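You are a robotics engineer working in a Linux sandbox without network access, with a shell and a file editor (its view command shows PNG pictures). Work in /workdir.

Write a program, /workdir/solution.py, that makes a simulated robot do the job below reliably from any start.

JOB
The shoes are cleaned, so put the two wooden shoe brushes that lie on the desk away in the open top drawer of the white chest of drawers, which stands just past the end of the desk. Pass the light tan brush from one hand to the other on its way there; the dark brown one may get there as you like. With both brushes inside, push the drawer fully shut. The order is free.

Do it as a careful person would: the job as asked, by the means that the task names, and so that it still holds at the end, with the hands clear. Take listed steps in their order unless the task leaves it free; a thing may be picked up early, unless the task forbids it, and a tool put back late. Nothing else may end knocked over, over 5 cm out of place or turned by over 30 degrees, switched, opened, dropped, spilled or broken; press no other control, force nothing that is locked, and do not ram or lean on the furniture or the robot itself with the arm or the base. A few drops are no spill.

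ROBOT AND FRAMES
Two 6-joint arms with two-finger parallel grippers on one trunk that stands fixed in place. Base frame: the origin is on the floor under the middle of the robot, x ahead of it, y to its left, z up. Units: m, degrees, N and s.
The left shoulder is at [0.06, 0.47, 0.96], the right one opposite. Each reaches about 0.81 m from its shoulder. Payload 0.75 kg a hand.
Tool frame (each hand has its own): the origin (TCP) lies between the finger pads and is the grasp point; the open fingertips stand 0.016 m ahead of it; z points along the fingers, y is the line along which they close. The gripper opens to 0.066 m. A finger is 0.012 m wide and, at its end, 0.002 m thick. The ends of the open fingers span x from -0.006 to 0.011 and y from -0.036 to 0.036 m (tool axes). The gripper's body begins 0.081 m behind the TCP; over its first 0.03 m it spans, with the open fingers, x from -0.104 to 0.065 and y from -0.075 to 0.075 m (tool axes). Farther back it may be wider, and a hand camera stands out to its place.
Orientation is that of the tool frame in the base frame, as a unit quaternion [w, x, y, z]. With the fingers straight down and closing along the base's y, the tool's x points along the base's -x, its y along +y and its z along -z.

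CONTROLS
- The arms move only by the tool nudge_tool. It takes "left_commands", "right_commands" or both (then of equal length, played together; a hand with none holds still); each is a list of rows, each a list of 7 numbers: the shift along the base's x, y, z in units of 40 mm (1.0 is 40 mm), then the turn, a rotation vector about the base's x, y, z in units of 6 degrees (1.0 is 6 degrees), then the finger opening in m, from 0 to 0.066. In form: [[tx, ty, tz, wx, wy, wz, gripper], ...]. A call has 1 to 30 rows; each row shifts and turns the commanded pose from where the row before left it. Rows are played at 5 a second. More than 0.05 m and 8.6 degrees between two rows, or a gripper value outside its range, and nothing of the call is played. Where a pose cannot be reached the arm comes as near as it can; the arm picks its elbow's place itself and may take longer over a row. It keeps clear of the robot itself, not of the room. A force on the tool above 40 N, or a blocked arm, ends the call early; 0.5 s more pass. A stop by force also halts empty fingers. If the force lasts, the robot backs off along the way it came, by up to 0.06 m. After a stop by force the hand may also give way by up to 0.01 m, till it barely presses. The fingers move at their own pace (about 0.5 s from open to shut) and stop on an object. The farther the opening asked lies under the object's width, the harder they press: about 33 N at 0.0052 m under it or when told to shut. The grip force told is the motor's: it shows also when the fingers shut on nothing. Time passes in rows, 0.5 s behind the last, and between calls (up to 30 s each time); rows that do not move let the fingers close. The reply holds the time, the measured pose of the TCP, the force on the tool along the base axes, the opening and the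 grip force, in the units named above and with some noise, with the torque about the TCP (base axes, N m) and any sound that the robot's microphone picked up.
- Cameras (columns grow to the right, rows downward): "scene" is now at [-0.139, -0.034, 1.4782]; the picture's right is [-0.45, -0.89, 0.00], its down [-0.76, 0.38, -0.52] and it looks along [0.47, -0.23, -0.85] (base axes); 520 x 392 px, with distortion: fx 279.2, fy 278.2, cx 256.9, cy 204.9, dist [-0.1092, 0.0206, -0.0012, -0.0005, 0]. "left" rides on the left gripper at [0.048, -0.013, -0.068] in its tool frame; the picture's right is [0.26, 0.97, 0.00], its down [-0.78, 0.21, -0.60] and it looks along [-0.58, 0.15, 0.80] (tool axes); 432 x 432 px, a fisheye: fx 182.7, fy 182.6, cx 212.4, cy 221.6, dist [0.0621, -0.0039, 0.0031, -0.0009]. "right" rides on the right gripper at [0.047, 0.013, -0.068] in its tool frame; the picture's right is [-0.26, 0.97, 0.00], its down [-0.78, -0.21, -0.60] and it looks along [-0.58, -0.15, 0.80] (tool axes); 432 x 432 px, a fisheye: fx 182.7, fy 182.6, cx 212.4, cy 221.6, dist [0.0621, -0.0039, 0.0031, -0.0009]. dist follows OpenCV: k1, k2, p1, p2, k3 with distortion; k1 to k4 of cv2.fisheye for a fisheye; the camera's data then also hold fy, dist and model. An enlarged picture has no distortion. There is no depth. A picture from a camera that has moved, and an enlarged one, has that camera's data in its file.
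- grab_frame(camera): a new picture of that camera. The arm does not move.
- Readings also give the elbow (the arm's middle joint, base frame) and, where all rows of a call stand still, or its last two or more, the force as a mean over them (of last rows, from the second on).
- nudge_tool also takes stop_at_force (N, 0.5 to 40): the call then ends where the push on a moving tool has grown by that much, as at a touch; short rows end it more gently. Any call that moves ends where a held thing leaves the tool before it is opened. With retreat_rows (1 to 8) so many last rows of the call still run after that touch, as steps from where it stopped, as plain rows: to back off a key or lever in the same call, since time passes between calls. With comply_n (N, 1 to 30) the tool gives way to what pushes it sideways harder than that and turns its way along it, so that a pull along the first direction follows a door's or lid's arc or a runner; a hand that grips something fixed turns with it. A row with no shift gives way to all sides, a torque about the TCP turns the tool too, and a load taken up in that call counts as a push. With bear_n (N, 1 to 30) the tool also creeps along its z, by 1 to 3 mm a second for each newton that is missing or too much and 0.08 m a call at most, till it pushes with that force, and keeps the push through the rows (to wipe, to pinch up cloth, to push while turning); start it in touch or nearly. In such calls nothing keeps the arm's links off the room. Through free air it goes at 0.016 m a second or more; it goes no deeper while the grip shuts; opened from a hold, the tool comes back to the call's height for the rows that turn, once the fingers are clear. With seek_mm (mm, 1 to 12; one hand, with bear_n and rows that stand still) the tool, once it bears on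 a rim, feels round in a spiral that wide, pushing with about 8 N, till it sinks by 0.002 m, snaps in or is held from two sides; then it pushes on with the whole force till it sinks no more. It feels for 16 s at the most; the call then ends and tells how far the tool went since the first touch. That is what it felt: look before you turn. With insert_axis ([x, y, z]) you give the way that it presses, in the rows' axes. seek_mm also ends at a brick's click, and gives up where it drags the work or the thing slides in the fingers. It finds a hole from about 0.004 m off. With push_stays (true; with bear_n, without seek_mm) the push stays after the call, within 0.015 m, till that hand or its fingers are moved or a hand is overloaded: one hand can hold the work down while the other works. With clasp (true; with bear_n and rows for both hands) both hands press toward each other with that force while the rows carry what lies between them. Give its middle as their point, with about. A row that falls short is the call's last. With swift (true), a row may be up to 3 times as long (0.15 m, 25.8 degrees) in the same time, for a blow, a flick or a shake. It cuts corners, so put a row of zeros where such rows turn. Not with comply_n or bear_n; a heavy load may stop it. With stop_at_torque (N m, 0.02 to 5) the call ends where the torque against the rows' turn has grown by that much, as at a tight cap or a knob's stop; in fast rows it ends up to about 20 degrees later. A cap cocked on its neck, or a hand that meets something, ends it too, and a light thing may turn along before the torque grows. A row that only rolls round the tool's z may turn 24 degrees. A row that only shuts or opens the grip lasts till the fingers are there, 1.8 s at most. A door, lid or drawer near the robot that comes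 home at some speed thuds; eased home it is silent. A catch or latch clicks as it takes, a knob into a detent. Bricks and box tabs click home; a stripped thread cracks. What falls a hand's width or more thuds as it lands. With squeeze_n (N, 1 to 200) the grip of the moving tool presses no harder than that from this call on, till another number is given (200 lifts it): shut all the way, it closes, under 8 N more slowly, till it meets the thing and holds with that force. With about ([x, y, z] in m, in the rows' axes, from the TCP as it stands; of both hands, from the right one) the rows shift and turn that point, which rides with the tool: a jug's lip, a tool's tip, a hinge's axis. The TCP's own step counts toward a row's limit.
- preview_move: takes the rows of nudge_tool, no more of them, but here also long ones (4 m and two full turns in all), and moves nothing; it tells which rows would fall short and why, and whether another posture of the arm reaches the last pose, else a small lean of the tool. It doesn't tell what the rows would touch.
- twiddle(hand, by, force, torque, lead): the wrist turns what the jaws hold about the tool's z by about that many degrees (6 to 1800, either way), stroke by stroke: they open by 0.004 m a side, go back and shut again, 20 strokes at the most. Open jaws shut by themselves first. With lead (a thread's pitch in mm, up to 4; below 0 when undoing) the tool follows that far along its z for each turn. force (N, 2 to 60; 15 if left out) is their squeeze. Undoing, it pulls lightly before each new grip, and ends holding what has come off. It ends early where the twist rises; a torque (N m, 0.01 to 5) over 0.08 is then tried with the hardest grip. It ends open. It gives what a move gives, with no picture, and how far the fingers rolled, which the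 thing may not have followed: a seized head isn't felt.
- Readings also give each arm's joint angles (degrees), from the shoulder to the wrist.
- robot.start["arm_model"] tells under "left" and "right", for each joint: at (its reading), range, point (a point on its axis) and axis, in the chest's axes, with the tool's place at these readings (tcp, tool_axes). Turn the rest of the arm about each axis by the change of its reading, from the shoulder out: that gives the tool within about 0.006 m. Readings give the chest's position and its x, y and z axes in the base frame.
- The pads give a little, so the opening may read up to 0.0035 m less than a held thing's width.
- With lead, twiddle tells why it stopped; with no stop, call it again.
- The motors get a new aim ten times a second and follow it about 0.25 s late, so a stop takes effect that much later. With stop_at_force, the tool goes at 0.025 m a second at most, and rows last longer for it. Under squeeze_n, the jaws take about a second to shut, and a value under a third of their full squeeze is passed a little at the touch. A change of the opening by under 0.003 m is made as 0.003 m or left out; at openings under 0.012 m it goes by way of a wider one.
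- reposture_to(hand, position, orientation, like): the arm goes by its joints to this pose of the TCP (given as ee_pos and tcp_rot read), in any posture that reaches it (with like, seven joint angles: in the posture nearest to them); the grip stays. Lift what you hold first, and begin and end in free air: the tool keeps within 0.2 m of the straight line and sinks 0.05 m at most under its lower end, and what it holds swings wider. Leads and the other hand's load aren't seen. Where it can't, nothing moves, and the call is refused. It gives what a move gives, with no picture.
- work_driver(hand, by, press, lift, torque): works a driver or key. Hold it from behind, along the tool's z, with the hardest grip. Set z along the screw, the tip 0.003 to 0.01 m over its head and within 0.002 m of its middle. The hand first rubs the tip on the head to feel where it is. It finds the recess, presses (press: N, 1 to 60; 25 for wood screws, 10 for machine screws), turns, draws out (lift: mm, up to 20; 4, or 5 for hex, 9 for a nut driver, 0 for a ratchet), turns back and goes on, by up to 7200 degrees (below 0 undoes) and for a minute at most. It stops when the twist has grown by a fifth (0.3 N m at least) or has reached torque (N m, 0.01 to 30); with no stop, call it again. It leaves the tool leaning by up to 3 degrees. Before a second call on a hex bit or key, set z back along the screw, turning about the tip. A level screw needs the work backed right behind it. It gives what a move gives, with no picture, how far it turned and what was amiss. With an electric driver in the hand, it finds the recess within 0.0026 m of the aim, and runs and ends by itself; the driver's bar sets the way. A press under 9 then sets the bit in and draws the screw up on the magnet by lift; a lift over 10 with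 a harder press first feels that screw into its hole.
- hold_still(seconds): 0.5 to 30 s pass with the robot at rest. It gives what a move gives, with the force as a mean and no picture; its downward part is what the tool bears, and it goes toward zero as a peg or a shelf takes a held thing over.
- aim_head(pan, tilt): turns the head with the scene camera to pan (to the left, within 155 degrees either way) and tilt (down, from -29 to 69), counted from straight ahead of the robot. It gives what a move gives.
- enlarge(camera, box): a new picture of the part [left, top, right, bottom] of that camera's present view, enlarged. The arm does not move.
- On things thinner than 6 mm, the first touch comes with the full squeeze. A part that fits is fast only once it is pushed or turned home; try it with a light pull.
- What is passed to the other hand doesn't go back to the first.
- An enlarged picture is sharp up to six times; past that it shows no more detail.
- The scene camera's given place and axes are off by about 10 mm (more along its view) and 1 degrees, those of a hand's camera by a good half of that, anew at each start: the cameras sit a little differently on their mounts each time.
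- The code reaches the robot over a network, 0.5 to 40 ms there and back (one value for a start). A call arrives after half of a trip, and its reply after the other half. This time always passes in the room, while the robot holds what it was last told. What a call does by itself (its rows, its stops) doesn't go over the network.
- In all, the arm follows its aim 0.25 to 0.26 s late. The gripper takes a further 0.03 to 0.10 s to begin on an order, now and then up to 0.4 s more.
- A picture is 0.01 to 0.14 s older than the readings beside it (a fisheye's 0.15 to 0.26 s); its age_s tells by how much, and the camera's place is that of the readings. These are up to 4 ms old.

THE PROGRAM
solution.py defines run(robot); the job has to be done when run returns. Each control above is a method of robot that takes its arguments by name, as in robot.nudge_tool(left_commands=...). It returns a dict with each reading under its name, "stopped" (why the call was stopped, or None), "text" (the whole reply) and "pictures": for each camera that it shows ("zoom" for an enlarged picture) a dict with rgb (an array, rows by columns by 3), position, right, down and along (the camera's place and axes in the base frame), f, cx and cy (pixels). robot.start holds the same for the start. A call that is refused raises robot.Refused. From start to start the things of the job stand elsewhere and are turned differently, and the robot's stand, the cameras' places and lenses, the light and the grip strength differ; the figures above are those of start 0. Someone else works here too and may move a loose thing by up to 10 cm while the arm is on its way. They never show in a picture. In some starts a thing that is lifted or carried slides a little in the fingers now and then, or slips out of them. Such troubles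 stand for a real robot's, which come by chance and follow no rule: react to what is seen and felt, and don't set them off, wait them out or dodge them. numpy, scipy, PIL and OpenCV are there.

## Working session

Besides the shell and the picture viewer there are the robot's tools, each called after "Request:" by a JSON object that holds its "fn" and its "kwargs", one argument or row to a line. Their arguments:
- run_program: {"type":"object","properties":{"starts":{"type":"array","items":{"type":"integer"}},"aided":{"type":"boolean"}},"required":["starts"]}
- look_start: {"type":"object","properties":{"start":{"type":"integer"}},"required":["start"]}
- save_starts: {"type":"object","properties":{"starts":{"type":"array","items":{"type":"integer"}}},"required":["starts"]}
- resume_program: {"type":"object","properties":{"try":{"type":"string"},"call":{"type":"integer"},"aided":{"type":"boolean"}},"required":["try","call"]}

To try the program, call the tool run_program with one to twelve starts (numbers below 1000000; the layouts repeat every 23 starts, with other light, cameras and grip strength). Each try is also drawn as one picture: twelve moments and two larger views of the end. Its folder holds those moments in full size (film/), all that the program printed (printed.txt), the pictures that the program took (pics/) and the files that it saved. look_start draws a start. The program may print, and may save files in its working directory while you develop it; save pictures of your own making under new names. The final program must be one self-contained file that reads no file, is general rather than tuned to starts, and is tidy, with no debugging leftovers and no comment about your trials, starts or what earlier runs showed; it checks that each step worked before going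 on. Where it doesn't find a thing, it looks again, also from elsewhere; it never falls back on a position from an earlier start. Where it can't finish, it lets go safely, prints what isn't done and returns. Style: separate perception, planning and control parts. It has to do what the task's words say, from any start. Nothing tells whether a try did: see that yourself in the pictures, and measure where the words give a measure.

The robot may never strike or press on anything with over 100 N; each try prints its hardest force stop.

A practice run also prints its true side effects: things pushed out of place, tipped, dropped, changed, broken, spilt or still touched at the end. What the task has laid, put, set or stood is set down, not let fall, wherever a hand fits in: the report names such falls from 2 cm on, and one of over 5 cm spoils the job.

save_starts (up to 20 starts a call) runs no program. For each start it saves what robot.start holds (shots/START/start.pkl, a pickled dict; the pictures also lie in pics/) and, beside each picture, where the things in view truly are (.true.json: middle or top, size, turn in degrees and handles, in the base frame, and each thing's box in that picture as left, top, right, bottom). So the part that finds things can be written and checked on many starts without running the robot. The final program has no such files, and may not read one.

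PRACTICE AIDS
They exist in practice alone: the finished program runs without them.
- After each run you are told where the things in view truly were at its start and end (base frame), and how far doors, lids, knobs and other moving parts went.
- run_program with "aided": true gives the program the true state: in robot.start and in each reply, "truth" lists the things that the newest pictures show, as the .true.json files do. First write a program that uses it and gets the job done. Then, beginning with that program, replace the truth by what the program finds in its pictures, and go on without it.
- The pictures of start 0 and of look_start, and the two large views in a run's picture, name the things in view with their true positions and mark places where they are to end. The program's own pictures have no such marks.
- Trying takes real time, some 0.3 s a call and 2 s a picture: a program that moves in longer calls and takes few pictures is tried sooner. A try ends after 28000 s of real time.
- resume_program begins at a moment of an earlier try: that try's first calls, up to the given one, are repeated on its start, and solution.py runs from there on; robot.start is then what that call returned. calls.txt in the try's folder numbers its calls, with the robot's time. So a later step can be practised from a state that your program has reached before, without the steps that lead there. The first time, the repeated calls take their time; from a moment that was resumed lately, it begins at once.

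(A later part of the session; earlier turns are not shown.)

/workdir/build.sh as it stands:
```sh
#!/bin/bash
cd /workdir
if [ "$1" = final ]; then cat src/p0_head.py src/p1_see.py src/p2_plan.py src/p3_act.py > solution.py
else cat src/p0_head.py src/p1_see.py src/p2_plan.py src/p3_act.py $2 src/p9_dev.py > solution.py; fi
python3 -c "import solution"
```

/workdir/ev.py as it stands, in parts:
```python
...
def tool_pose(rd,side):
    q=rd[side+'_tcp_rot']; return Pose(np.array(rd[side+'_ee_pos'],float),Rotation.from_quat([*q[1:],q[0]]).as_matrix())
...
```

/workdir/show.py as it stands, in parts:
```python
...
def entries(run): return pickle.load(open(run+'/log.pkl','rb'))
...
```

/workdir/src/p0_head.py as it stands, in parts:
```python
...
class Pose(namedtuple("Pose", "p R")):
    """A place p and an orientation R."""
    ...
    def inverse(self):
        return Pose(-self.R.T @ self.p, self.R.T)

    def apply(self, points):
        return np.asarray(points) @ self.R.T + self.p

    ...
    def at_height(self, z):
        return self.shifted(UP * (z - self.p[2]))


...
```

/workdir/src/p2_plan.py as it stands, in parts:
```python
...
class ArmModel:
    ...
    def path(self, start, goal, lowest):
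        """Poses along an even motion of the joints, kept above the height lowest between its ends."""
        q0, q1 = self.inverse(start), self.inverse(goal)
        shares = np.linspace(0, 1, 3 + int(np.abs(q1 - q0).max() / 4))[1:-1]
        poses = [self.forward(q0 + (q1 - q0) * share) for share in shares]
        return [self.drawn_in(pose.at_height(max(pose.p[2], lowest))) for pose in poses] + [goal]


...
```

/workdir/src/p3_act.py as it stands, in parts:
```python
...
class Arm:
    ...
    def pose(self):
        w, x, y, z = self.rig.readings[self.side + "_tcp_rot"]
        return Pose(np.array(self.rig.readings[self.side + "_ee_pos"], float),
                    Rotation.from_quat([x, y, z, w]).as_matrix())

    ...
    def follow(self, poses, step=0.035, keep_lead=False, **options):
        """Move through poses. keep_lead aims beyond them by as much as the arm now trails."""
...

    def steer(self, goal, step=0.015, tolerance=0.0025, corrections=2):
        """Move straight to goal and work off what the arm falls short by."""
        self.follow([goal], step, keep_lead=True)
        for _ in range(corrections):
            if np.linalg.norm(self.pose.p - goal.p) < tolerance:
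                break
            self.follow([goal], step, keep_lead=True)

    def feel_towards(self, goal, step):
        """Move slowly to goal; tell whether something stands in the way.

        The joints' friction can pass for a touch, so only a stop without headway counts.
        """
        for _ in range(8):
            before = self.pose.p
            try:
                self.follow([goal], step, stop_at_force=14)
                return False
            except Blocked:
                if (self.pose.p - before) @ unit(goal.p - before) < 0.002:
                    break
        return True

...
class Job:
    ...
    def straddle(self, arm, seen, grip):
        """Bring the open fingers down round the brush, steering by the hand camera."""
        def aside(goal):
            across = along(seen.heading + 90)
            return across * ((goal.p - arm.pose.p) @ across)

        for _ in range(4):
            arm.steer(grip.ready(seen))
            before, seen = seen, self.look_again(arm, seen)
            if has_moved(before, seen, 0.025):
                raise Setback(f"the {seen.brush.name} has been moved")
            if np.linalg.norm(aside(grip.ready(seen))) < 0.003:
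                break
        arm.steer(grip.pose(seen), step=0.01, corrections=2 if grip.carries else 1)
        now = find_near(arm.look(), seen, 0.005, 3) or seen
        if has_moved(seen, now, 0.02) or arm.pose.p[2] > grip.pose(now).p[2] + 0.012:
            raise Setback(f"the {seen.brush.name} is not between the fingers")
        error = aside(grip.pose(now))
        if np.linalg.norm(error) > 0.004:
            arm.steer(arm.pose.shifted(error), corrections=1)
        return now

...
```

View /workdir/v/a.png

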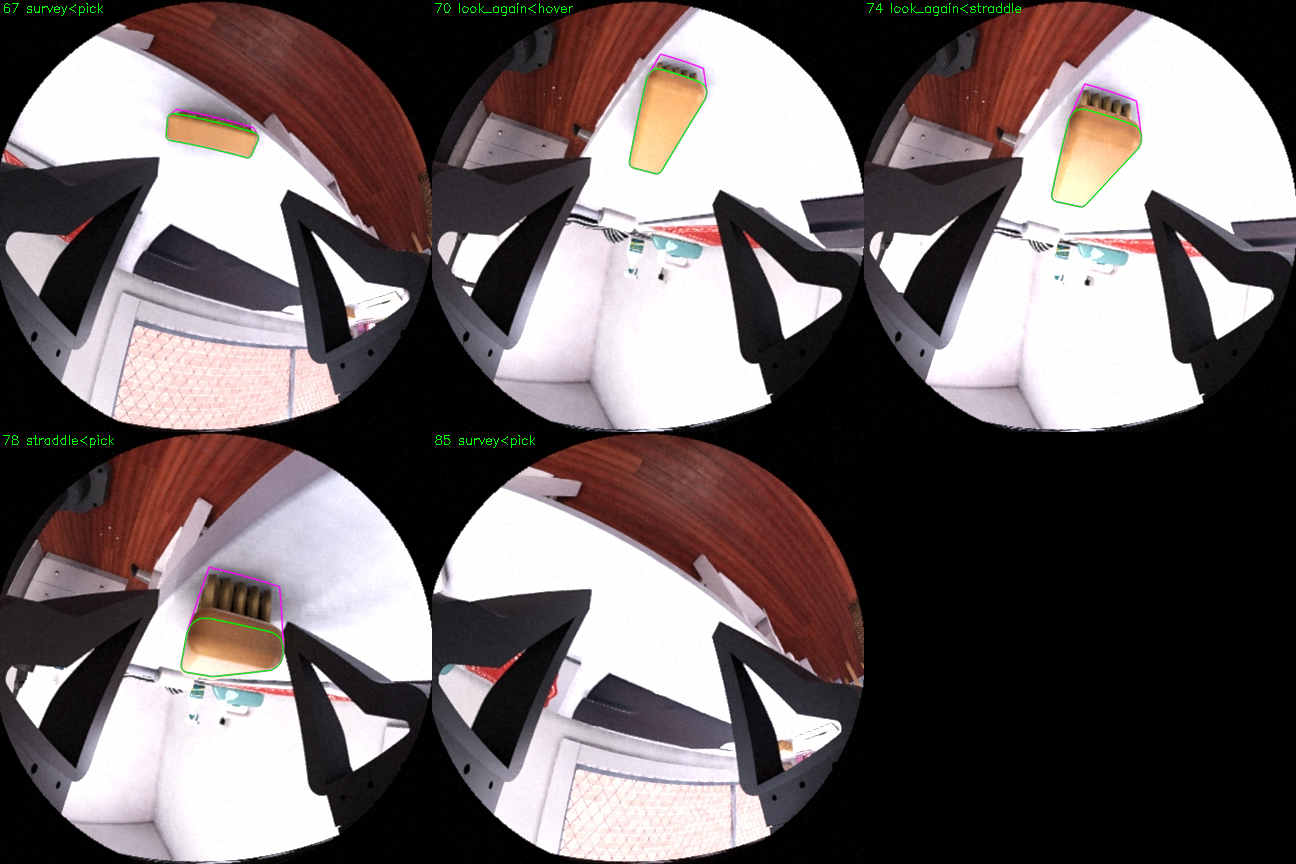

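```bash
cd /workdir && cat > grips.py <<'EOF'
from show import *
import glob, os
for run in sorted(glob.glob('runs/0[123]*')):
    if not os.path.exists(run+'/log.pkl') or int(run[5:8])<13: continue
    try: E=entries(run)
    except Exception as e: continue
    for i,(tag,r) in enumerate(E):
        if 'rise<pick' in tag and 'left_commands' in r.get('kw',{}):
            p=E[i-1][1]
            if 'left_opening' not in p: continue
            T=tool_pose(p,'left')
            seen=None
            for j in range(i,i-8,-1):
                for fn,o,c in E[j][1].get('found',[]):
                    if o is not None and seen is None: seen=o
            P=Pose(*seen[0]); loc=P.inverse().apply(T.p)
            s=f"{run[5:]:14s} o{p['left_opening']*1000:.1f} g{p['left_grasp_force']:.0f} lean{np.degrees(np.arccos(-T.R[2,2])):.0f} tcp x{-abs(loc[0])*1000:.0f} z{(T.p[2]-P.p[2])*1000:.0f} -> o{r['left_opening']*1000:.1f} g{r['left_grasp_force']:.0f} z{r['left_ee_pos'][2]*1000:.0f}"
            if r['stopped']: s+=' SLIP'
            for j in range(i+1,min(i+4,len(E))):
                for fn,o,c in E[j][1].get('found',[]):
                    if fn=='find_held' and o is not None:
                        H=Pose(*o[0]); 
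                        if H.p[2]>0.3: H=tool_pose(r,'left').inverse()@H
                        f=H.R[:,0]; s+=f" held lean{np.degrees(np.arctan2(f[2],-f[0])):.0f} tcp{(H.inverse().p*1000).round().astype(int)} s{o[2]:.2f}"
            print(s)
EOF
python3 grips.py
```

```text
013_start0     o32.9 g33 lean40 tcp x-31 z6 -> o32.9 g33 z913 held lean38 tcp[-29   0   7] s0.86
013_start1     o33.0 g31 lean40 tcp x-34 z6 -> o33.0 g31 z912 held lean44 tcp[-31   0   5] s0.82
013_start12    o32.6 g31 lean40 tcp x-35 z4 -> o32.6 g31 z913 held lean77 tcp[-23  -2  17] s0.52
013_start12    o33.0 g31 lean40 tcp x-35 z5 -> o0.0 g22 z912 SLIP
013_start12    o33.0 g31 lean40 tcp x-26 z5 -> o33.0 g31 z913 held lean41 tcp[-15   0   4] s0.48
013_start12    o33.0 g31 lean40 tcp x-24 z6 -> o33.0 g31 z913
013_start14    o32.9 g33 lean36 tcp x-30 z7 -> o32.9 g33 z902 held lean34 tcp[-29   0   7] s0.89
013_start15    o33.1 g33 lean40 tcp x-28 z7 -> o33.1 g33 z902 held lean37 tcp[-27   1   8] s0.86
013_start20    o32.9 g26 lean35 tcp x-32 z8 -> o0.0 g21 z874 SLIP
013_start20    o32.9 g26 lean30 tcp x-32 z8 -> o32.9 g26 z911 held lean34 tcp[-30  -1   7] s0.85
014_start10    o31.5 g32 lean35 tcp x-34 z2 -> o31.5 g32 z900 held lean36 tcp[-34   0  -1] s0.86
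014_start17    o33.0 g24 lean40 tcp x-30 z6 -> o33.0 g24 z905 held lean43 tcp[-30   0   6] s0.89
014_start18    o32.2 g33 lean35 tcp x-35 z5 -> o32.2 g32 z908 held lean36 tcp[-35   0   1] s0.90
014_start2     o33.0 g33 lean40 tcp x-30 z7 -> o33.0 g33 z912 held lean47 tcp[-29   0   7] s0.81
014_start21    o33.0 g25 lean40 tcp x-29 z9 -> o33.0 g25 z917 held lean41 tcp[-26  -1   5] s0.56
014_start22    o33.0 g32 lean40 tcp x-33 z5 -> o33.0 g33 z909 held lean40 tcp[-32   0   5] s0.90
014_start4     o33.0 g32 lean40 tcp x-33 z10 -> o33.0 g33 z902 held lean41 tcp[-32   0   6] s0.86
014_start5     o33.0 g24 lean40 tcp x-31 z5 -> o33.0 g24 z898 held lean42 tcp[-31   0   4] s0.90
014_start6     o32.9 g33 lean40 tcp x-32 z8 -> o32.9 g33 z909 held lean49 tcp[-31   0   8] s0.80
014_start7     o32.7 g33 lean40 tcp x-33 z5 -> o32.9 g33 z911 held lean42 tcp[-31   1   3] s0.87
014_start8     o33.0 g33 lean40 tcp x-33 z7 -> o33.0 g34 z898 held lean42 tcp[-32   0   5] s0.90
014_start9     o33.1 g26 lean25 tcp x-37 z9 -> o33.1 g26 z909 held lean28 tcp[-38   0   6] s0.89
015_start6     o32.9 g33 lean40 tcp x-32 z6 -> o32.9 g34 z909 held lean47 tcp[-31   0   6] s0.81
015_start6     o32.9 g33 lean40 tcp x-34 z5 -> o32.9 g33 z911 held lean47 tcp[-34  -1   5] s0.83
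015_start7     o32.7 g33 lean40 tcp x-34 z7 -> o32.7 g33 z910 held lean42 tcp[-34   0   5] s0.90
015_start7     o32.1 g33 lean40 tcp x-35 z7 -> o32.1 g33 z916 held lean43 tcp[-33   1   5] s0.80
015_start9     o33.1 g26 lean25 tcp x-36 z7 -> o33.1 g27 z909 held lean28 tcp[-39   0   2] s0.89
015_start9     o31.7 g26 lean25 tcp x-35 z6 -> o31.7 g26 z910 held lean27 tcp[-37  -1   2] s0.89
016_start18    o33.5 g33 lean40 tcp x-34 z8 -> o33.5 g33 z910 held lean41 tcp[-36   0   5] s0.89
016_start18    o33.3 g33 lean40 tcp x-33 z5 -> o33.3 g33 z920 held lean40 tcp[-34  -1   5] s0.89
016_start18    o32.9 g33 lean40 tcp x-34 z7 -> o32.9 g33 z922 held lean41 tcp[-35  -1   4] s0.89
016_start18    o32.9 g33 lean40 tcp x-35 z8 -> o32.9 g33 z920 held lean41 tcp[-36  -1   6] s0.90
016_start6     o32.9 g32 lean40 tcp x-33 z5 -> o32.9 g33 z910 held lean47 tcp[-32   0   5] s0.81
016_start6     o32.9 g34 lean40 tcp x-30 z5 -> o32.9 g32 z910 held lean43 tcp[-31  -2   4] s0.82
016_start9     o33.1 g26 lean25 tcp x-37 z9 -> o33.1 g26 z909 held lean29 tcp[-38   0   5] s0.89
016_start9     o32.1 g26 lean25 tcp x-36 z5 -> o32.1 g26 z912 held lean29 tcp[-33   1   1] s0.85
017_start6     o32.9 g33 lean40 tcp x-33 z6 -> o32.9 g33 z911 held lean47 tcp[-32  -1   6] s0.82
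017_start7     o32.7 g33 lean40 tcp x-31 z6 -> o32.7 g33 z910 held lean42 tcp[-31   0   5] s0.89
018_start30    o32.8 g32 lean40 tcp x-33 z5 -> o32.8 g33 z910 held lean42 tcp[-34   0   4] s0.91
018_start7     o32.9 g33 lean40 tcp x-34 z6 -> o32.9 g33 z910 held lean42 tcp[-36  -1   5] s0.89
019_start0     o32.9 g34 lean40 tcp x-34 z7 -> o32.9 g33 z916 held lean39 tcp[-33   0   6] s0.91
020_start46    o33.0 g25 lean40 tcp x-33 z6 -> o33.0 g25 z912 held lean40 tcp[-33   0   6] s0.89
020_start47    o33.1 g21 lean35 tcp x-36 z6 -> o32.7 g21 z907 held lean39 tcp[-33   1   3] s0.82
020_start48    o33.1 g30 lean40 tcp x-32 z8 -> o33.1 g30 z902 held lean39 tcp[-31   0   8] s0.92
020_start49    o33.1 g33 lean40 tcp x-35 z9 -> o33.1 g33 z908 held lean53 tcp[-38   0   9] s0.82
020_start50    o33.0 g33 lean45 tcp x-31 z11 -> o0.0 g24 z883 SLIP
020_start50    o33.0 g33 lean40 tcp x-28 z11 -> o33.0 g33 z908 held lean52 tcp[-29   0  14] s0.78
020_start51    o32.9 g27 lean40 tcp x-32 z5 -> o33.6 g26 z907 held lean52 tcp[-36   0   9] s0.82
020_start52    o32.8 g33 lean40 tcp x-33 z4 -> o32.8 g33 z917 held lean44 tcp[-31   0   5] s0.82
020_start53    o32.9 g33 lean40 tcp x-33 z6 -> o32.9 g34 z919 held lean42 tcp[-34  -1   4] s0.90
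020_start54    o32.7 g33 lean40 tcp x-35 z5 -> o32.7 g33 z890 held lean42 tcp[-36  -1   1] s0.88
020_start55    o31.7 g33 lean30 tcp x-34 z5 -> o31.8 g33 z900 held lean33 tcp[-35   0   2] s0.86
020_start56    o32.8 g33 lean35 tcp x-34 z6 -> o32.8 g33 z905 held lean38 tcp[-32   1   3] s0.86
020_start57    o33.2 g25 lean30 tcp x-32 z9 -> o33.2 g25 z905 held lean29 tcp[-35  -1   8] s0.87
021_start50    o33.0 g34 lean45 tcp x-31 z12 -> o33.3 g33 z894 held lean49 tcp[-24   3  10] s0.84
024_start8     o32.3 g32 lean40 tcp x-38 z5 -> o32.8 g32 z957
024_start8     o33.0 g33 lean40 tcp x-35 z7 -> o33.0 g33 z956 held lean41 tcp[-37  -2   4] s0.86
025_start8     o33.0 g33 lean40 tcp x-33 z7 -> o33.0 g33 z950
027_start150   o31.8 g33 lean40 tcp x-38 z4 -> o31.8 g33 z961 held lean44 tcp[-35   1   0] s0.61
027_start162   o31.9 g24 lean40 tcp x-33 z4 -> o31.9 g24 z953 held lean44 tcp[-33   0   1] s0.87
027_start175   o32.9 g33 lean35 tcp x-35 z5 -> o32.9 g33 z946 held lean35 tcp[-34  -1   4] s0.91
027_start176   o33.0 g33 lean40 tcp x-31 z6 -> o33.0 g33 z957 held lean39 tcp[-31  -1   7] s0.80
027_start180   o32.9 g33 lean29 tcp x-37 z6 -> o32.9 g33 z955 held lean30 tcp[-36  -1   3] s0.90
027_start181   o33.4 g32 lean21 tcp x-30 z6 -> o33.4 g32 z952 held lean16 tcp[-30  -1   6] s0.94
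027_start50    o33.0 g33 lean45 tcp x-31 z13 -> o33.0 g33 z951 held lean44 tcp[-31  -1   7] s0.88
028_start162   o33.1 g23 lean40 tcp x-34 z5 -> o33.1 g24 z952 held lean45 tcp[-35  -1   2] s0.88
028_start173   o31.9 g24 lean40 tcp x-38 z4 -> o31.9 g24 z960 held lean43 tcp[-38   0   0] s0.80
028_start200   o33.2 g30 lean40 tcp x-32 z5 -> o33.2 g30 z958 held lean41 tcp[-30   0   3] s0.83
028_start201   o32.9 g33 lean40 tcp x-32 z7 -> o32.9 g32 z947 held lean39 tcp[-31  -1   7] s0.90
028_start202   o32.3 g33 lean35 tcp x-32 z6 -> o0.0 g23 z950 SLIP
028_start202   o32.4 g33 lean40 tcp x-36 z7 -> o32.1 g32 z962 held lean42 tcp[-35   0   5] s0.87
028_start205   o32.3 g23 lean40 tcp x-34 z5 -> o32.3 g23 z965 held lean43 tcp[-31   1   2] s0.69
028_start206   o33.0 g26 lean40 tcp x-33 z5 -> o33.0 g27 z959 held lean43 tcp[-33  -1   5] s0.87
028_start207   o32.8 g33 lean40 tcp x-34 z6 -> o32.8 g33 z969 held lean40 tcp[-34   0   6] s0.90
028_start209   o33.0 g28 lean40 tcp x-32 z6 -> o33.0 g28 z961 held lean41 tcp[-31   0   5] s0.81
028_start210   o33.0 g33 lean40 tcp x-32 z8 -> o33.0 g33 z965 held lean49 tcp[-32   1   6] s0.84
028_start212   o33.0 g28 lean40 tcp x-34 z6 -> o33.0 g28 z957 held lean42 tcp[-33  -1   5] s0.78
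028_start213   o33.0 g32 lean40 tcp x-32 z4 -> o33.0 g33 z967 held lean56 tcp[-38   0  11] s0.83
030_start300   o32.3 g21 lean40 tcp x-34 z6 -> o0.0 g16 z956 SLIP
```

```bash
cd /workdir && python3 show.py 030_start300 27 50 4 0.8; cat > strad.py <<'EOF'
from show import *
import glob, os
for run in sorted(glob.glob('runs/0[23]*')):
    if not os.path.exists(run+'/log.pkl') or int(run[5:8])<27: continue
    E=entries(run); i=0
    # the last descent before each look<straddle
    for i,(tag,r) in enumerate(E):
        end = tag.startswith('hold_still:look<straddle') or (tag.startswith('nudge_tool:steer<straddle') and r['stopped'])
        if not end: continue
        j=i-1
        while E[j][0].startswith('nudge_tool:steer<straddle'): j-=1
        s=run[5:]+' '
        for k in range(j+1,i+(1 if r['stopped'] else 0)):
            e=E[k][1]; side='left' if 'left_commands' in e['kw'] else 'right'
            rows=np.array(e['kw'][side+'_commands'])
            s+=f"| {side[0]} d{(rows[:,:3].sum(0)*40).round().astype(int)} z{e[side+'_ee_pos'][2]*1000:.0f} F{np.round(e[side+'_contact_force']).astype(int)}"+(' STOP' if e['stopped'] else '')
        s+=f" el{e[side+'_joint angles'][3]:.0f}"
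        print(' '.join(s.split()).replace('[ ','['))
EOF
python3 strad.py
```

```text
27 travel<survey<pick r n17 d[299 113 -120] p[655 -360 925] o65.9 g0 F[-26 -5 -3] q[46 0 74 0]
29 look<survey<pick find_lying dark r0 [685 -343 757] h-45 pitch1 s0.96 T[691 -339 768] 134
30 travel<hover<pick r n20 d[5 35 -98] p[662 -323 831] o65.9 g0 F[-2 0 5] q[51 -24 62 75]
32 look<look_again<hover find_lying dark r0 [693 -350 764] h-46 pitch1 s0.97 T[691 -339 768] 134
33 steer<straddle<pick r n2 d[9 -6 -24] p[667 -327 803] o65.9 g0 F[-23 -8 3] q[50 -24 60 76]
34 steer<straddle<pick r n1 d[4 -2 3] p[672 -329 807] o65.9 g0 F[-27 -9 3] q[48 -24 61 76]
36 look<look_again<straddle find_lying dark r0 [695 -349 764] h-46 pitch1 s0.96 T[691 -339 768] 134
37 steer<straddle<pick r n4 d[1 2 -38] p[672 -329 772] o65.9 g0 F[-24 -8 9] q[48 -24 58 78]
38 steer<straddle<pick r n1 d[2 2 -3] p[675 -328 772] o65.9 g0 F[-32 -11 11] q[46 -24 59 77]
39 steer<straddle<pick r n1 d[-1 1 -3] p[675 -328 772] o65.9 g0 F[-8 -2 13] q[46 -24 59 77]
41 look<straddle<pick find_near dark r0 [696 -347 764] h-46 pitch0 s0.86 T[691 -339 768] 134
42 fingers<pick r n2 d[0 0 0] p[677 -326 770] o37.0 g22 F[4 2 8] q[46 -25 58 77]
43 rise<pick r n9 d[-30 -8 213] p[646 -334 948] o37.0 g21 F[-1 -1 -10] q[44 -22 78 69]
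45 look<check_hold<pick find_held dark r0 [665 -353 945] h-46 pitch-1 s0.85
46 travel<stow r n30 d[-318 -389 0] p[331 -721 971] o37.0 g21 F[12 -11 0] q[104 6 72 -47]
47 travel<stow r n2 d[-28 -1 -40] p[302 -722 938] o37.0 g21 F[6 -7 2] q[112 8 65 -56]
49 look<check_hold<stow find_held dark r0 [326 -721 924] h3 pitch-17 s0.81 chest [78 -802 6] o0.231 q0.78
50 steer<lay_down<stow r n1 d[0 2 0] p[301 -720 932] o37.0 g21 F[10 -12 -2] q[114 9 63 -56]
027_start150 | r d[9 1 -32] z776 F[-24 0 7]| r d[1 0 -4] z776 F[-21 0 9] el52
027_start150 | r d[1 1 -36] z762 F[-23 -2 10]| r d[4 0 3] z762 F[-24 -1 6] el52
027_start150 | l d[-2 6 -38] z760 F[-15 0 8]| l d[5 0 2] z760 F[-22 2 6] el69
027_start162 | r d[0 3 -38] z772 F[-25 -8 10]| r d[-1 2 -4] z772 F[-30 -11 12]| r d[-2 2 -4] z772 F[13 5 14] el46
027_start162 | l d[1 -3 -36] z765 F[-19 -8 8]| l d[4 2 1] z764 F[-20 -10 6] el63
027_start175 | r d[0 -1 -37] z774 F[5 0 5] el53
027_start175 | l d[8 -1 -34] z782 F[-26 10 6]| l d[3 -2 -4] z779 F[-29 12 5] el48
027_start175 | l d[1 0 -38] z772 F[-5 0 6]| l d[3 -1 2] z773 F[-3 1 5] el78
027_start176 | r d[6 3 -33] z782 F[-25 -9 5]| r d[2 2 -5] z778 F[-30 -11 7] el45
027_start176 | r d[-1 -1 -37] z774 F[6 1 5] el56
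027_start176 | l d[0 0 -38] z780 F[-14 -6 6]| l d[2 2 0] z780 F[-15 -5 6] el88
027_start180 | r d[0 0 -37] z790 F[-2 0 5]| r d[-5 -1 -15] z774 F[-12 -2 6] el61
027_start180 | l d[7 4 -40] z781 F[-31 -7 8]| l d[3 1 -1] z781 F[-33 -7 9] el46
027_start180 | l d[2 2 -35] z770 F[-20 0 6] el74
027_start181 | r d[1 1 -35] z770 F[-11 0 6]| r d[-1 1 -7] z765 F[-8 -2 5] el54
027_start181 | l d[3 2 -37] z776 F[-20 -5 4]| l d[2 1 2] z777 F[-20 -5 4] el58
027_start50 | r d[2 -1 -35] z770 F[-6 -2 5]| r d[2 3 1] z768 F[-26 -10 9]| r d[1 2 2] z769 F[-24 -10 5] el53
027_start50 | l d[0 -3 -39] z778 F[-5 1 6] el61
028_start162 | r d[0 2 -38] z772 F[-28 -10 9]| r d[1 2 -3] z772 F[-24 -9 13]| r d[0 2 -3] z772 F[-29 -12 15] el46
028_start162 | r d[2 1 -37] z774 F[-12 -4 5]| r d[1 0 -5] z772 F[-30 -10 10]| r d[0 0 -3] z772 F[-28 -9 13] el45
028_start162 | r d[1 4 -37] z772 F[-25 -8 7]| r d[2 3 -3] z772 F[-23 -7 11]| r d[-1 1 -3] z772 F[-15 -6 11] el46
028_start162 | l d[3 0 -34] z765 F[-18 -8 7]| l d[3 0 1] z765 F[-18 -9 6] el63
028_start173 | r d[7 -3 -37] z777 F[-18 -1 8]| r d[2 1 -6] z777 F[7 0 1] STOP el47
028_start173 | r d[11 4 -37] z777 F[-29 -3 13]| r d[1 1 -6] z777 F[-33 -5 18] el46
028_start173 | r d[-1 -1 -39] z775 F[4 1 5]| r d[-1 -2 -5] z769 F[-6 -1 5] el53
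028_start173 | l d[-1 7 -37] z761 F[-16 0 6]| l d[3 2 1] z760 F[-21 1 6] el69
028_start200 | r d[1 0 -38] z774 F[2 1 4]| r d[-3 -1 -4] z768 F[-11 -2 4] el68
028_start200 | l d[3 -1 -38] z771 F[-26 -5 10]| l d[3 2 1] z771 F[-23 -6 6] el52
028_start201 | r d[0 0 -38] z773 F[6 2 4] el53
028_start201 | l d[0 -1 -39] z779 F[-21 -2 6] el64
028_start202 | r d[-2 1 -39] z774 F[7 1 6]| r d[-2 1 -3] z768 F[8 1 4]| r d[1 1 3] z768 F[-10 -2 2] el56
028_start202 | l d[-1 4 -35] z776 F[2 -2 4]| l d[-1 4 -7] z770 F[5 -3 4] el55
028_start202 | l d[-2 2 -42] z772 F[-3 2 6]| l d[3 0 1] z770 F[-14 4 8]| l d[3 0 3] z772 F[-15 7 6] el91
028_start205 | r d[-1 -2 -35] z771 F[4 1 5] el51
028_start205 | l d[2 6 -34] z776 F[3 -2 5]| l d[-4 1 -13] z763 F[-15 1 7] el85
028_start206 | r d[1 -1 -36] z772 F[-15 0 6]| r d[2 1 2] z773 F[-16 -1 5] el56
028_start206 | l d[0 0 -38] z777 F[2 2 4] el77
028_start207 | r d[-1 -2 -37] z775 F[4 1 6]| r d[0 1 -5] z769 F[-4 -2 6]| r d[1 2 2] z767 F[-26 -6 2] el47
028_start207 | l d[1 0 -39] z779 F[-4 -1 5]| l d[-1 -2 -2] z776 F[-4 -1 5] el89
028_start209 | r d[-3 1 -39] z771 F[4 0 5] el97
028_start209 | l d[1 -1 -37] z778 F[-17 -1 7] el71
028_start210 | r d[0 0 -38] z772 F[4 2 5] el50
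028_start210 | l d[4 1 -36] z769 F[-11 2 8]| l d[3 -3 -1] z768 F[-11 2 8] el105
028_start212 | r d[2 -1 -38] z777 F[5 2 5]| r d[-2 -2 -6] z771 F[6 2 5] el61
028_start212 | l d[-1 0 -39] z786 F[5 2 5]| l d[-5 -1 -15] z772 F[5 2 3] el74
028_start213 | r d[0 0 -37] z778 F[1 0 4]| r d[-5 1 -6] z773 F[4 1 5] el77
028_start213 | l d[4 -4 -37] z771 F[-11 -3 6]| l d[5 1 0] z769 F[-12 -4 6] el101
030_start300 | r d[1 2 -38] z772 F[-24 -8 9]| r d[2 2 -3] z772 F[-32 -11 11]| r d[-1 1 -3] z772 F[-8 -2 13] el46
030_start300 | l d[2 -6 -37] z766 F[-6 -2 6]| l d[2 2 1] z765 F[-18 -9 7] el64
```

```bash
cd /workdir && cat > fz.py <<'EOF'
from show import *
import glob, os, collections
D=collections.defaultdict(list)
for run in sorted(glob.glob('runs/0[23]*')):
    if not os.path.exists(run+'/log.pkl') or int(run[5:8])<20: continue
    E=entries(run)
    for i,(tag,r) in enumerate(E):
        if tag.startswith('nudge_tool:steer'):
            side='left' if 'left_commands' in r['kw'] else 'right'
            k=tag[11:30]
            if 'straddle' in k: k+=' low' if r[side+'_ee_pos'][2]<0.792 else ' high'
            D[k].append(r[side+'_contact_force'][2])
for k,v in D.items():
    v=np.array(v); print(k,len(v),np.percentile(v,[5,50,90,99]).round(1),v.max(),(v>7.5).sum(),(v>8.5).sum())
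EOF
python3 fz.py
```

```text
steer<make_room 158 [ 2.4  6.4  9.1 11.1] 11.4 35 24
steer<straddle<pick high 222 [-3.   3.9  5.3  6.1] 6.6 0 0
steer<straddle<pick low 162 [ 3.   5.8  9.6 14.6] 18.1 36 25
steer<lay_down<stow 148 [-3.5  4.2  7.   8. ] 8.2 5 0
steer<pass_to_right 168 [-6.   2.1  6.1  6.8] 7.0 0 0
steer<shut_drawer 65 [0.9 6.2 8.1 8.5] 8.6 15 1
steer<turn_on_desk< 1 [-0.2 -0.2 -0.2 -0.2] -0.2 0 0
steer<_carry_out<_r 12 [3.4 4.9 5.7 5.8] 5.8 0 0
steer<fetch<pick 13 [ 1.3  4.7  9.4 13.4] 13.9 3 3
steer<lay_down<put_ 14 [-6.2 -2.2  1.   4.2] 4.6 0 0
steer<lay_down<_car 4 [-3.1  4.6 13.3 14. ] 14.1 2 2
steer<hover<pick 4 [-3.8 -3.6 -3.5 -3.5] -3.5 0 0
```

```bash
cd /workdir && python3 - <<'EOF'
p='src/p3_act.py'; s=open(p).read()
old=s[s.index("    def steer(self, goal"):s.index("    def feel_towards")]
new='''    def steer(self, goal, step=0.015, tolerance=0.0025, corrections=2, most_load=np.inf):
        """Move straight to goal and work off what the arm falls short by.

        Where the fingertips bear down with more than most_load (N), the hand eases off and goes no deeper.
        """
        self.follow([goal], step, keep_lead=True)
        for _ in range(corrections):
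            if self.rig.readings[self.side + "_contact_force"][2] > most_load:
                goal = goal.at_height(max(goal.p[2], self.pose.p[2] + 0.003))
            if np.linalg.norm(self.pose.p - goal.p) < tolerance:
                break
            self.follow([goal], step, keep_lead=True)

'''
s=s.replace(old,new)
a="arm.steer(grip.pose(seen), step=0.01, corrections=2 if grip.carries else 1)"
assert a in s
s=s.replace(a,"arm.steer(grip.pose(seen), step=0.01, corrections=2 if grip.carries else 1, most_load=7.5)")
open(p,'w').write(s)
EOF
./build.sh
```

```text
(no output)
```

Request:
{"fn": "run_program", "kwargs": {
  "starts": [162,173,300,150,180,200],
  "aided": true
}}

```text
start 162: the program ran to its end; ended at 202 s after 132 calls; force stops 0; side effects: none; picture: runs/031_start162/film.png
truly, at the start (base frame, m): horsehair buffing brush middle [0.691, -0.339, 0.768], turned 134.0 degrees; top chest drawer inside top [0.11, -0.851, 0.692], turned 180.0 degrees; crepe suede brush middle [0.587, 0.586, 0.766], turned -68.0 degrees; top chest drawer middle [0.11, -0.791, 0.723], slid to 0.2 (shut 0.0, open 0.343)
truly, at the end (base frame, m): crepe suede brush middle [0.106, -0.954, 0.708], turned -1.0 degrees; top chest drawer middle [0.11, -0.991, 0.723], slid to -0.0 (shut 0.0, open 0.343)
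truly, parts that move: top chest drawer slides from 0 (shut) to 343 (open) mm: 200 at the start, 0 to 229.3 on the way, -0 at the end; desk lamp switch slides from 0 (shut) to 2 (open) mm: -0 at the start, -0 to -0 on the way, -0 at the end; lint roller drum turns from 0 (shut) to 360 (open) degrees: 0 at the start, 0 to 0 on the way, 0 at the end; second chest drawer slides from 0 (shut) to 343 (open) mm: 0 at the start, 0 to 0 on the way, 0 at the end; third chest drawer slides from 0 (shut) to 343 (open) mm: 0 at the start, 0 to 0 on the way, 0 at the end
Both brushes are in the drawer and it is shut.

start 173: the program ran to its end; ended at 241 s after 155 calls; force stops 0; side effects: none; picture: runs/031_start173/film.png
truly, at the start (base frame, m): horsehair buffing brush middle [0.735, -0.35, 0.768], turned -102.0 degrees; top chest drawer inside top [0.11, -0.851, 0.692], turned 180.0 degrees; top chest drawer middle [0.11, -0.791, 0.723], slid to 0.2 (shut 0.0, open 0.343)
truly, at the end (base frame, m): crepe suede brush middle [0.052, -0.959, 0.708], turned 178.0 degrees; top chest drawer middle [0.11, -0.991, 0.723], slid to -0.0 (shut 0.0, open 0.343)
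truly, parts that move: top chest drawer slides from 0 (shut) to 343 (open) mm: 200 at the start, -0 to 231.8 on the way, -0 at the end; desk lamp switch slides from 0 (shut) to 2 (open) mm: -0 at the start, -0 to -0 on the way, -0 at the end; spray bottle trigger turns from 0 (shut) to 20 (open) degrees: -0 at the start, -0 to -0 on the way, -0 at the end; second chest drawer slides from 0 (shut) to 343 (open) mm: 0 at the start, 0 to 0 on the way, 0 at the end; lint roller drum turns from 0 (shut) to 360 (open) degrees: 0 at the start, 0 to 0 on the way, 0 at the end; third chest drawer slides from 0 (shut) to 343 (open) mm: 0 at the start, 0 to 0 on the way, 0 at the end
Both brushes are in the drawer and it is shut.

start 300: the program ran to its end; ended at 202 s after 133 calls; force stops 0; side effects: none; picture: runs/031_start300/film.png
truly, at the start (base frame, m): horsehair buffing brush middle [0.691, -0.339, 0.768], turned 134.0 degrees; top chest drawer inside top [0.11, -0.851, 0.692], turned 180.0 degrees; crepe suede brush middle [0.587, 0.586, 0.766], turned -68.0 degrees; top chest drawer middle [0.11, -0.791, 0.723], slid to 0.2 (shut 0.0, open 0.343)
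truly, at the end (base frame, m): crepe suede brush middle [0.106, -0.959, 0.708], turned 0.0 degrees; top chest drawer middle [0.11, -0.991, 0.723], slid to -0.0 (shut 0.0, open 0.343)
truly, parts that move: top chest drawer slides from 0 (shut) to 343 (open) mm: 200 at the start, -0 to 232.2 on the way, -0 at the end; desk lamp switch slides from 0 (shut) to 2 (open) mm: -0 at the start, -0 to -0 on the way, -0 at the end; lint roller drum turns from 0 (shut) to 360 (open) degrees: 0 at the start, 0 to 0 on the way, 0 at the end; second chest drawer slides from 0 (shut) to 343 (open) mm: 0 at the start, 0 to 0 on the way, 0 at the end
Both brushes are in the drawer and it is shut.

start 150: the program ran to its end; ended at 241 s after 166 calls; force stops 0; side effects: none; picture: runs/031_start150/film.png
truly, at the start (base frame, m): horsehair buffing brush middle [0.735, -0.35, 0.768], turned -102.0 degrees; top chest drawer inside top [0.11, -0.851, 0.692], turned 180.0 degrees; top chest drawer middle [0.11, -0.791, 0.723], slid to 0.2 (shut 0.0, open 0.343)
truly, at the end (base frame, m): crepe suede brush middle [0.15, -0.959, 0.708], turned 179.0 degrees; top chest drawer middle [0.11, -0.991, 0.723], slid to -0.0 (shut 0.0, open 0.343)
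truly, parts that move: top chest drawer slides from 0 (shut) to 343 (open) mm: 200 at the start, -0 to 228.4 on the way, -0 at the end; desk lamp switch slides from 0 (shut) to 2 (open) mm: -0 at the start, -0 to -0 on the way, -0 at the end; spray bottle trigger turns from 0 (shut) to 20 (open) degrees: -0 at the start, -0 to -0 on the way, -0 at the end; second chest drawer slides from 0 (shut) to 343 (open) mm: 0 at the start, 0 to 0 on the way, 0 at the end; lint roller drum turns from 0 (shut) to 360 (open) degrees: 0 at the start, 0 to 0 on the way, 0 at the end; third chest drawer slides from 0 (shut) to 343 (open) mm: 0 at the start, 0 to 0 on the way, 0 at the end
Both brushes are in the drawer and it is shut.

start 180: the program ran to its end; ended at 233 s after 160 calls; force stops 0; side effects: none; picture: runs/031_start180/film.png
truly, at the start (base frame, m): horsehair buffing brush middle [0.729, -0.409, 0.768], turned 160.0 degrees; top chest drawer inside top [0.11, -0.901, 0.692], turned 180.0 degrees; crepe suede brush middle [0.742, 0.513, 0.766], turned -74.0 degrees; top chest drawer middle [0.11, -0.841, 0.723], slid to 0.2 (shut 0.0, open 0.343); lint roller middle [0.668, 0.133, 0.776], turned 0.0 degrees
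truly, at the end (base frame, m): crepe suede brush middle [0.156, -1.011, 0.708], turned 0.0 degrees; top chest drawer middle [0.11, -1.041, 0.723], slid to -0.0 (shut 0.0, open 0.343)
truly, parts that move: top chest drawer slides from 0 (shut) to 343 (open) mm: 200 at the start, -0 to 231 on the way, -0 at the end; desk lamp switch slides from 0 (shut) to 2 (open) mm: -0 at the start, -0 to -0 on the way, -0 at the end; spray bottle trigger turns from 0 (shut) to 20 (open) degrees: -0 at the start, -0 to -0 on the way, -0 at the end; second chest drawer slides from 0 (shut) to 343 (open) mm: 0 at the start, 0 to 0 on the way, 0 at the end; lint roller drum turns from 0 (shut) to 360 (open) degrees: 0 at the start, 0 to 0 on the way, 0 at the end
Both brushes are in the drawer and it is shut.

start 200: the program ran to its end; ended at 192 s after 122 calls; force stops 0; side effects: none; picture: runs/031_start200/film.png
truly, at the start (base frame, m): horsehair buffing brush middle [0.579, -0.345, 0.768], turned 7.0 degrees; top chest drawer inside top [0.06, -0.851, 0.692], turned 180.0 degrees; top chest drawer middle [0.06, -0.791, 0.723], slid to 0.2 (shut 0.0, open 0.343); lint roller middle [0.618, 0.183, 0.776], turned 0.0 degrees
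truly, at the end (base frame, m): crepe suede brush middle [0.102, -0.96, 0.708], turned 179.0 degrees; top chest drawer middle [0.06, -0.991, 0.723], slid to -0.0 (shut 0.0, open 0.343)
truly, parts that move: top chest drawer slides from 0 (shut) to 343 (open) mm: 200 at the start, -0 to 229 on the way, -0 at the end; desk lamp switch slides from 0 (shut) to 2 (open) mm: -0 at the start, -0 to -0 on the way, -0 at the end; second chest drawer slides from 0 (shut) to 343 (open) mm: 0 at the start, 0 to 0 on the way, 0 at the end; lint roller drum turns from 0 (shut) to 360 (open) degrees: 0 at the start, 0 to 0 on the way, 0 at the end
Both brushes are in the drawer and it is shut.
```

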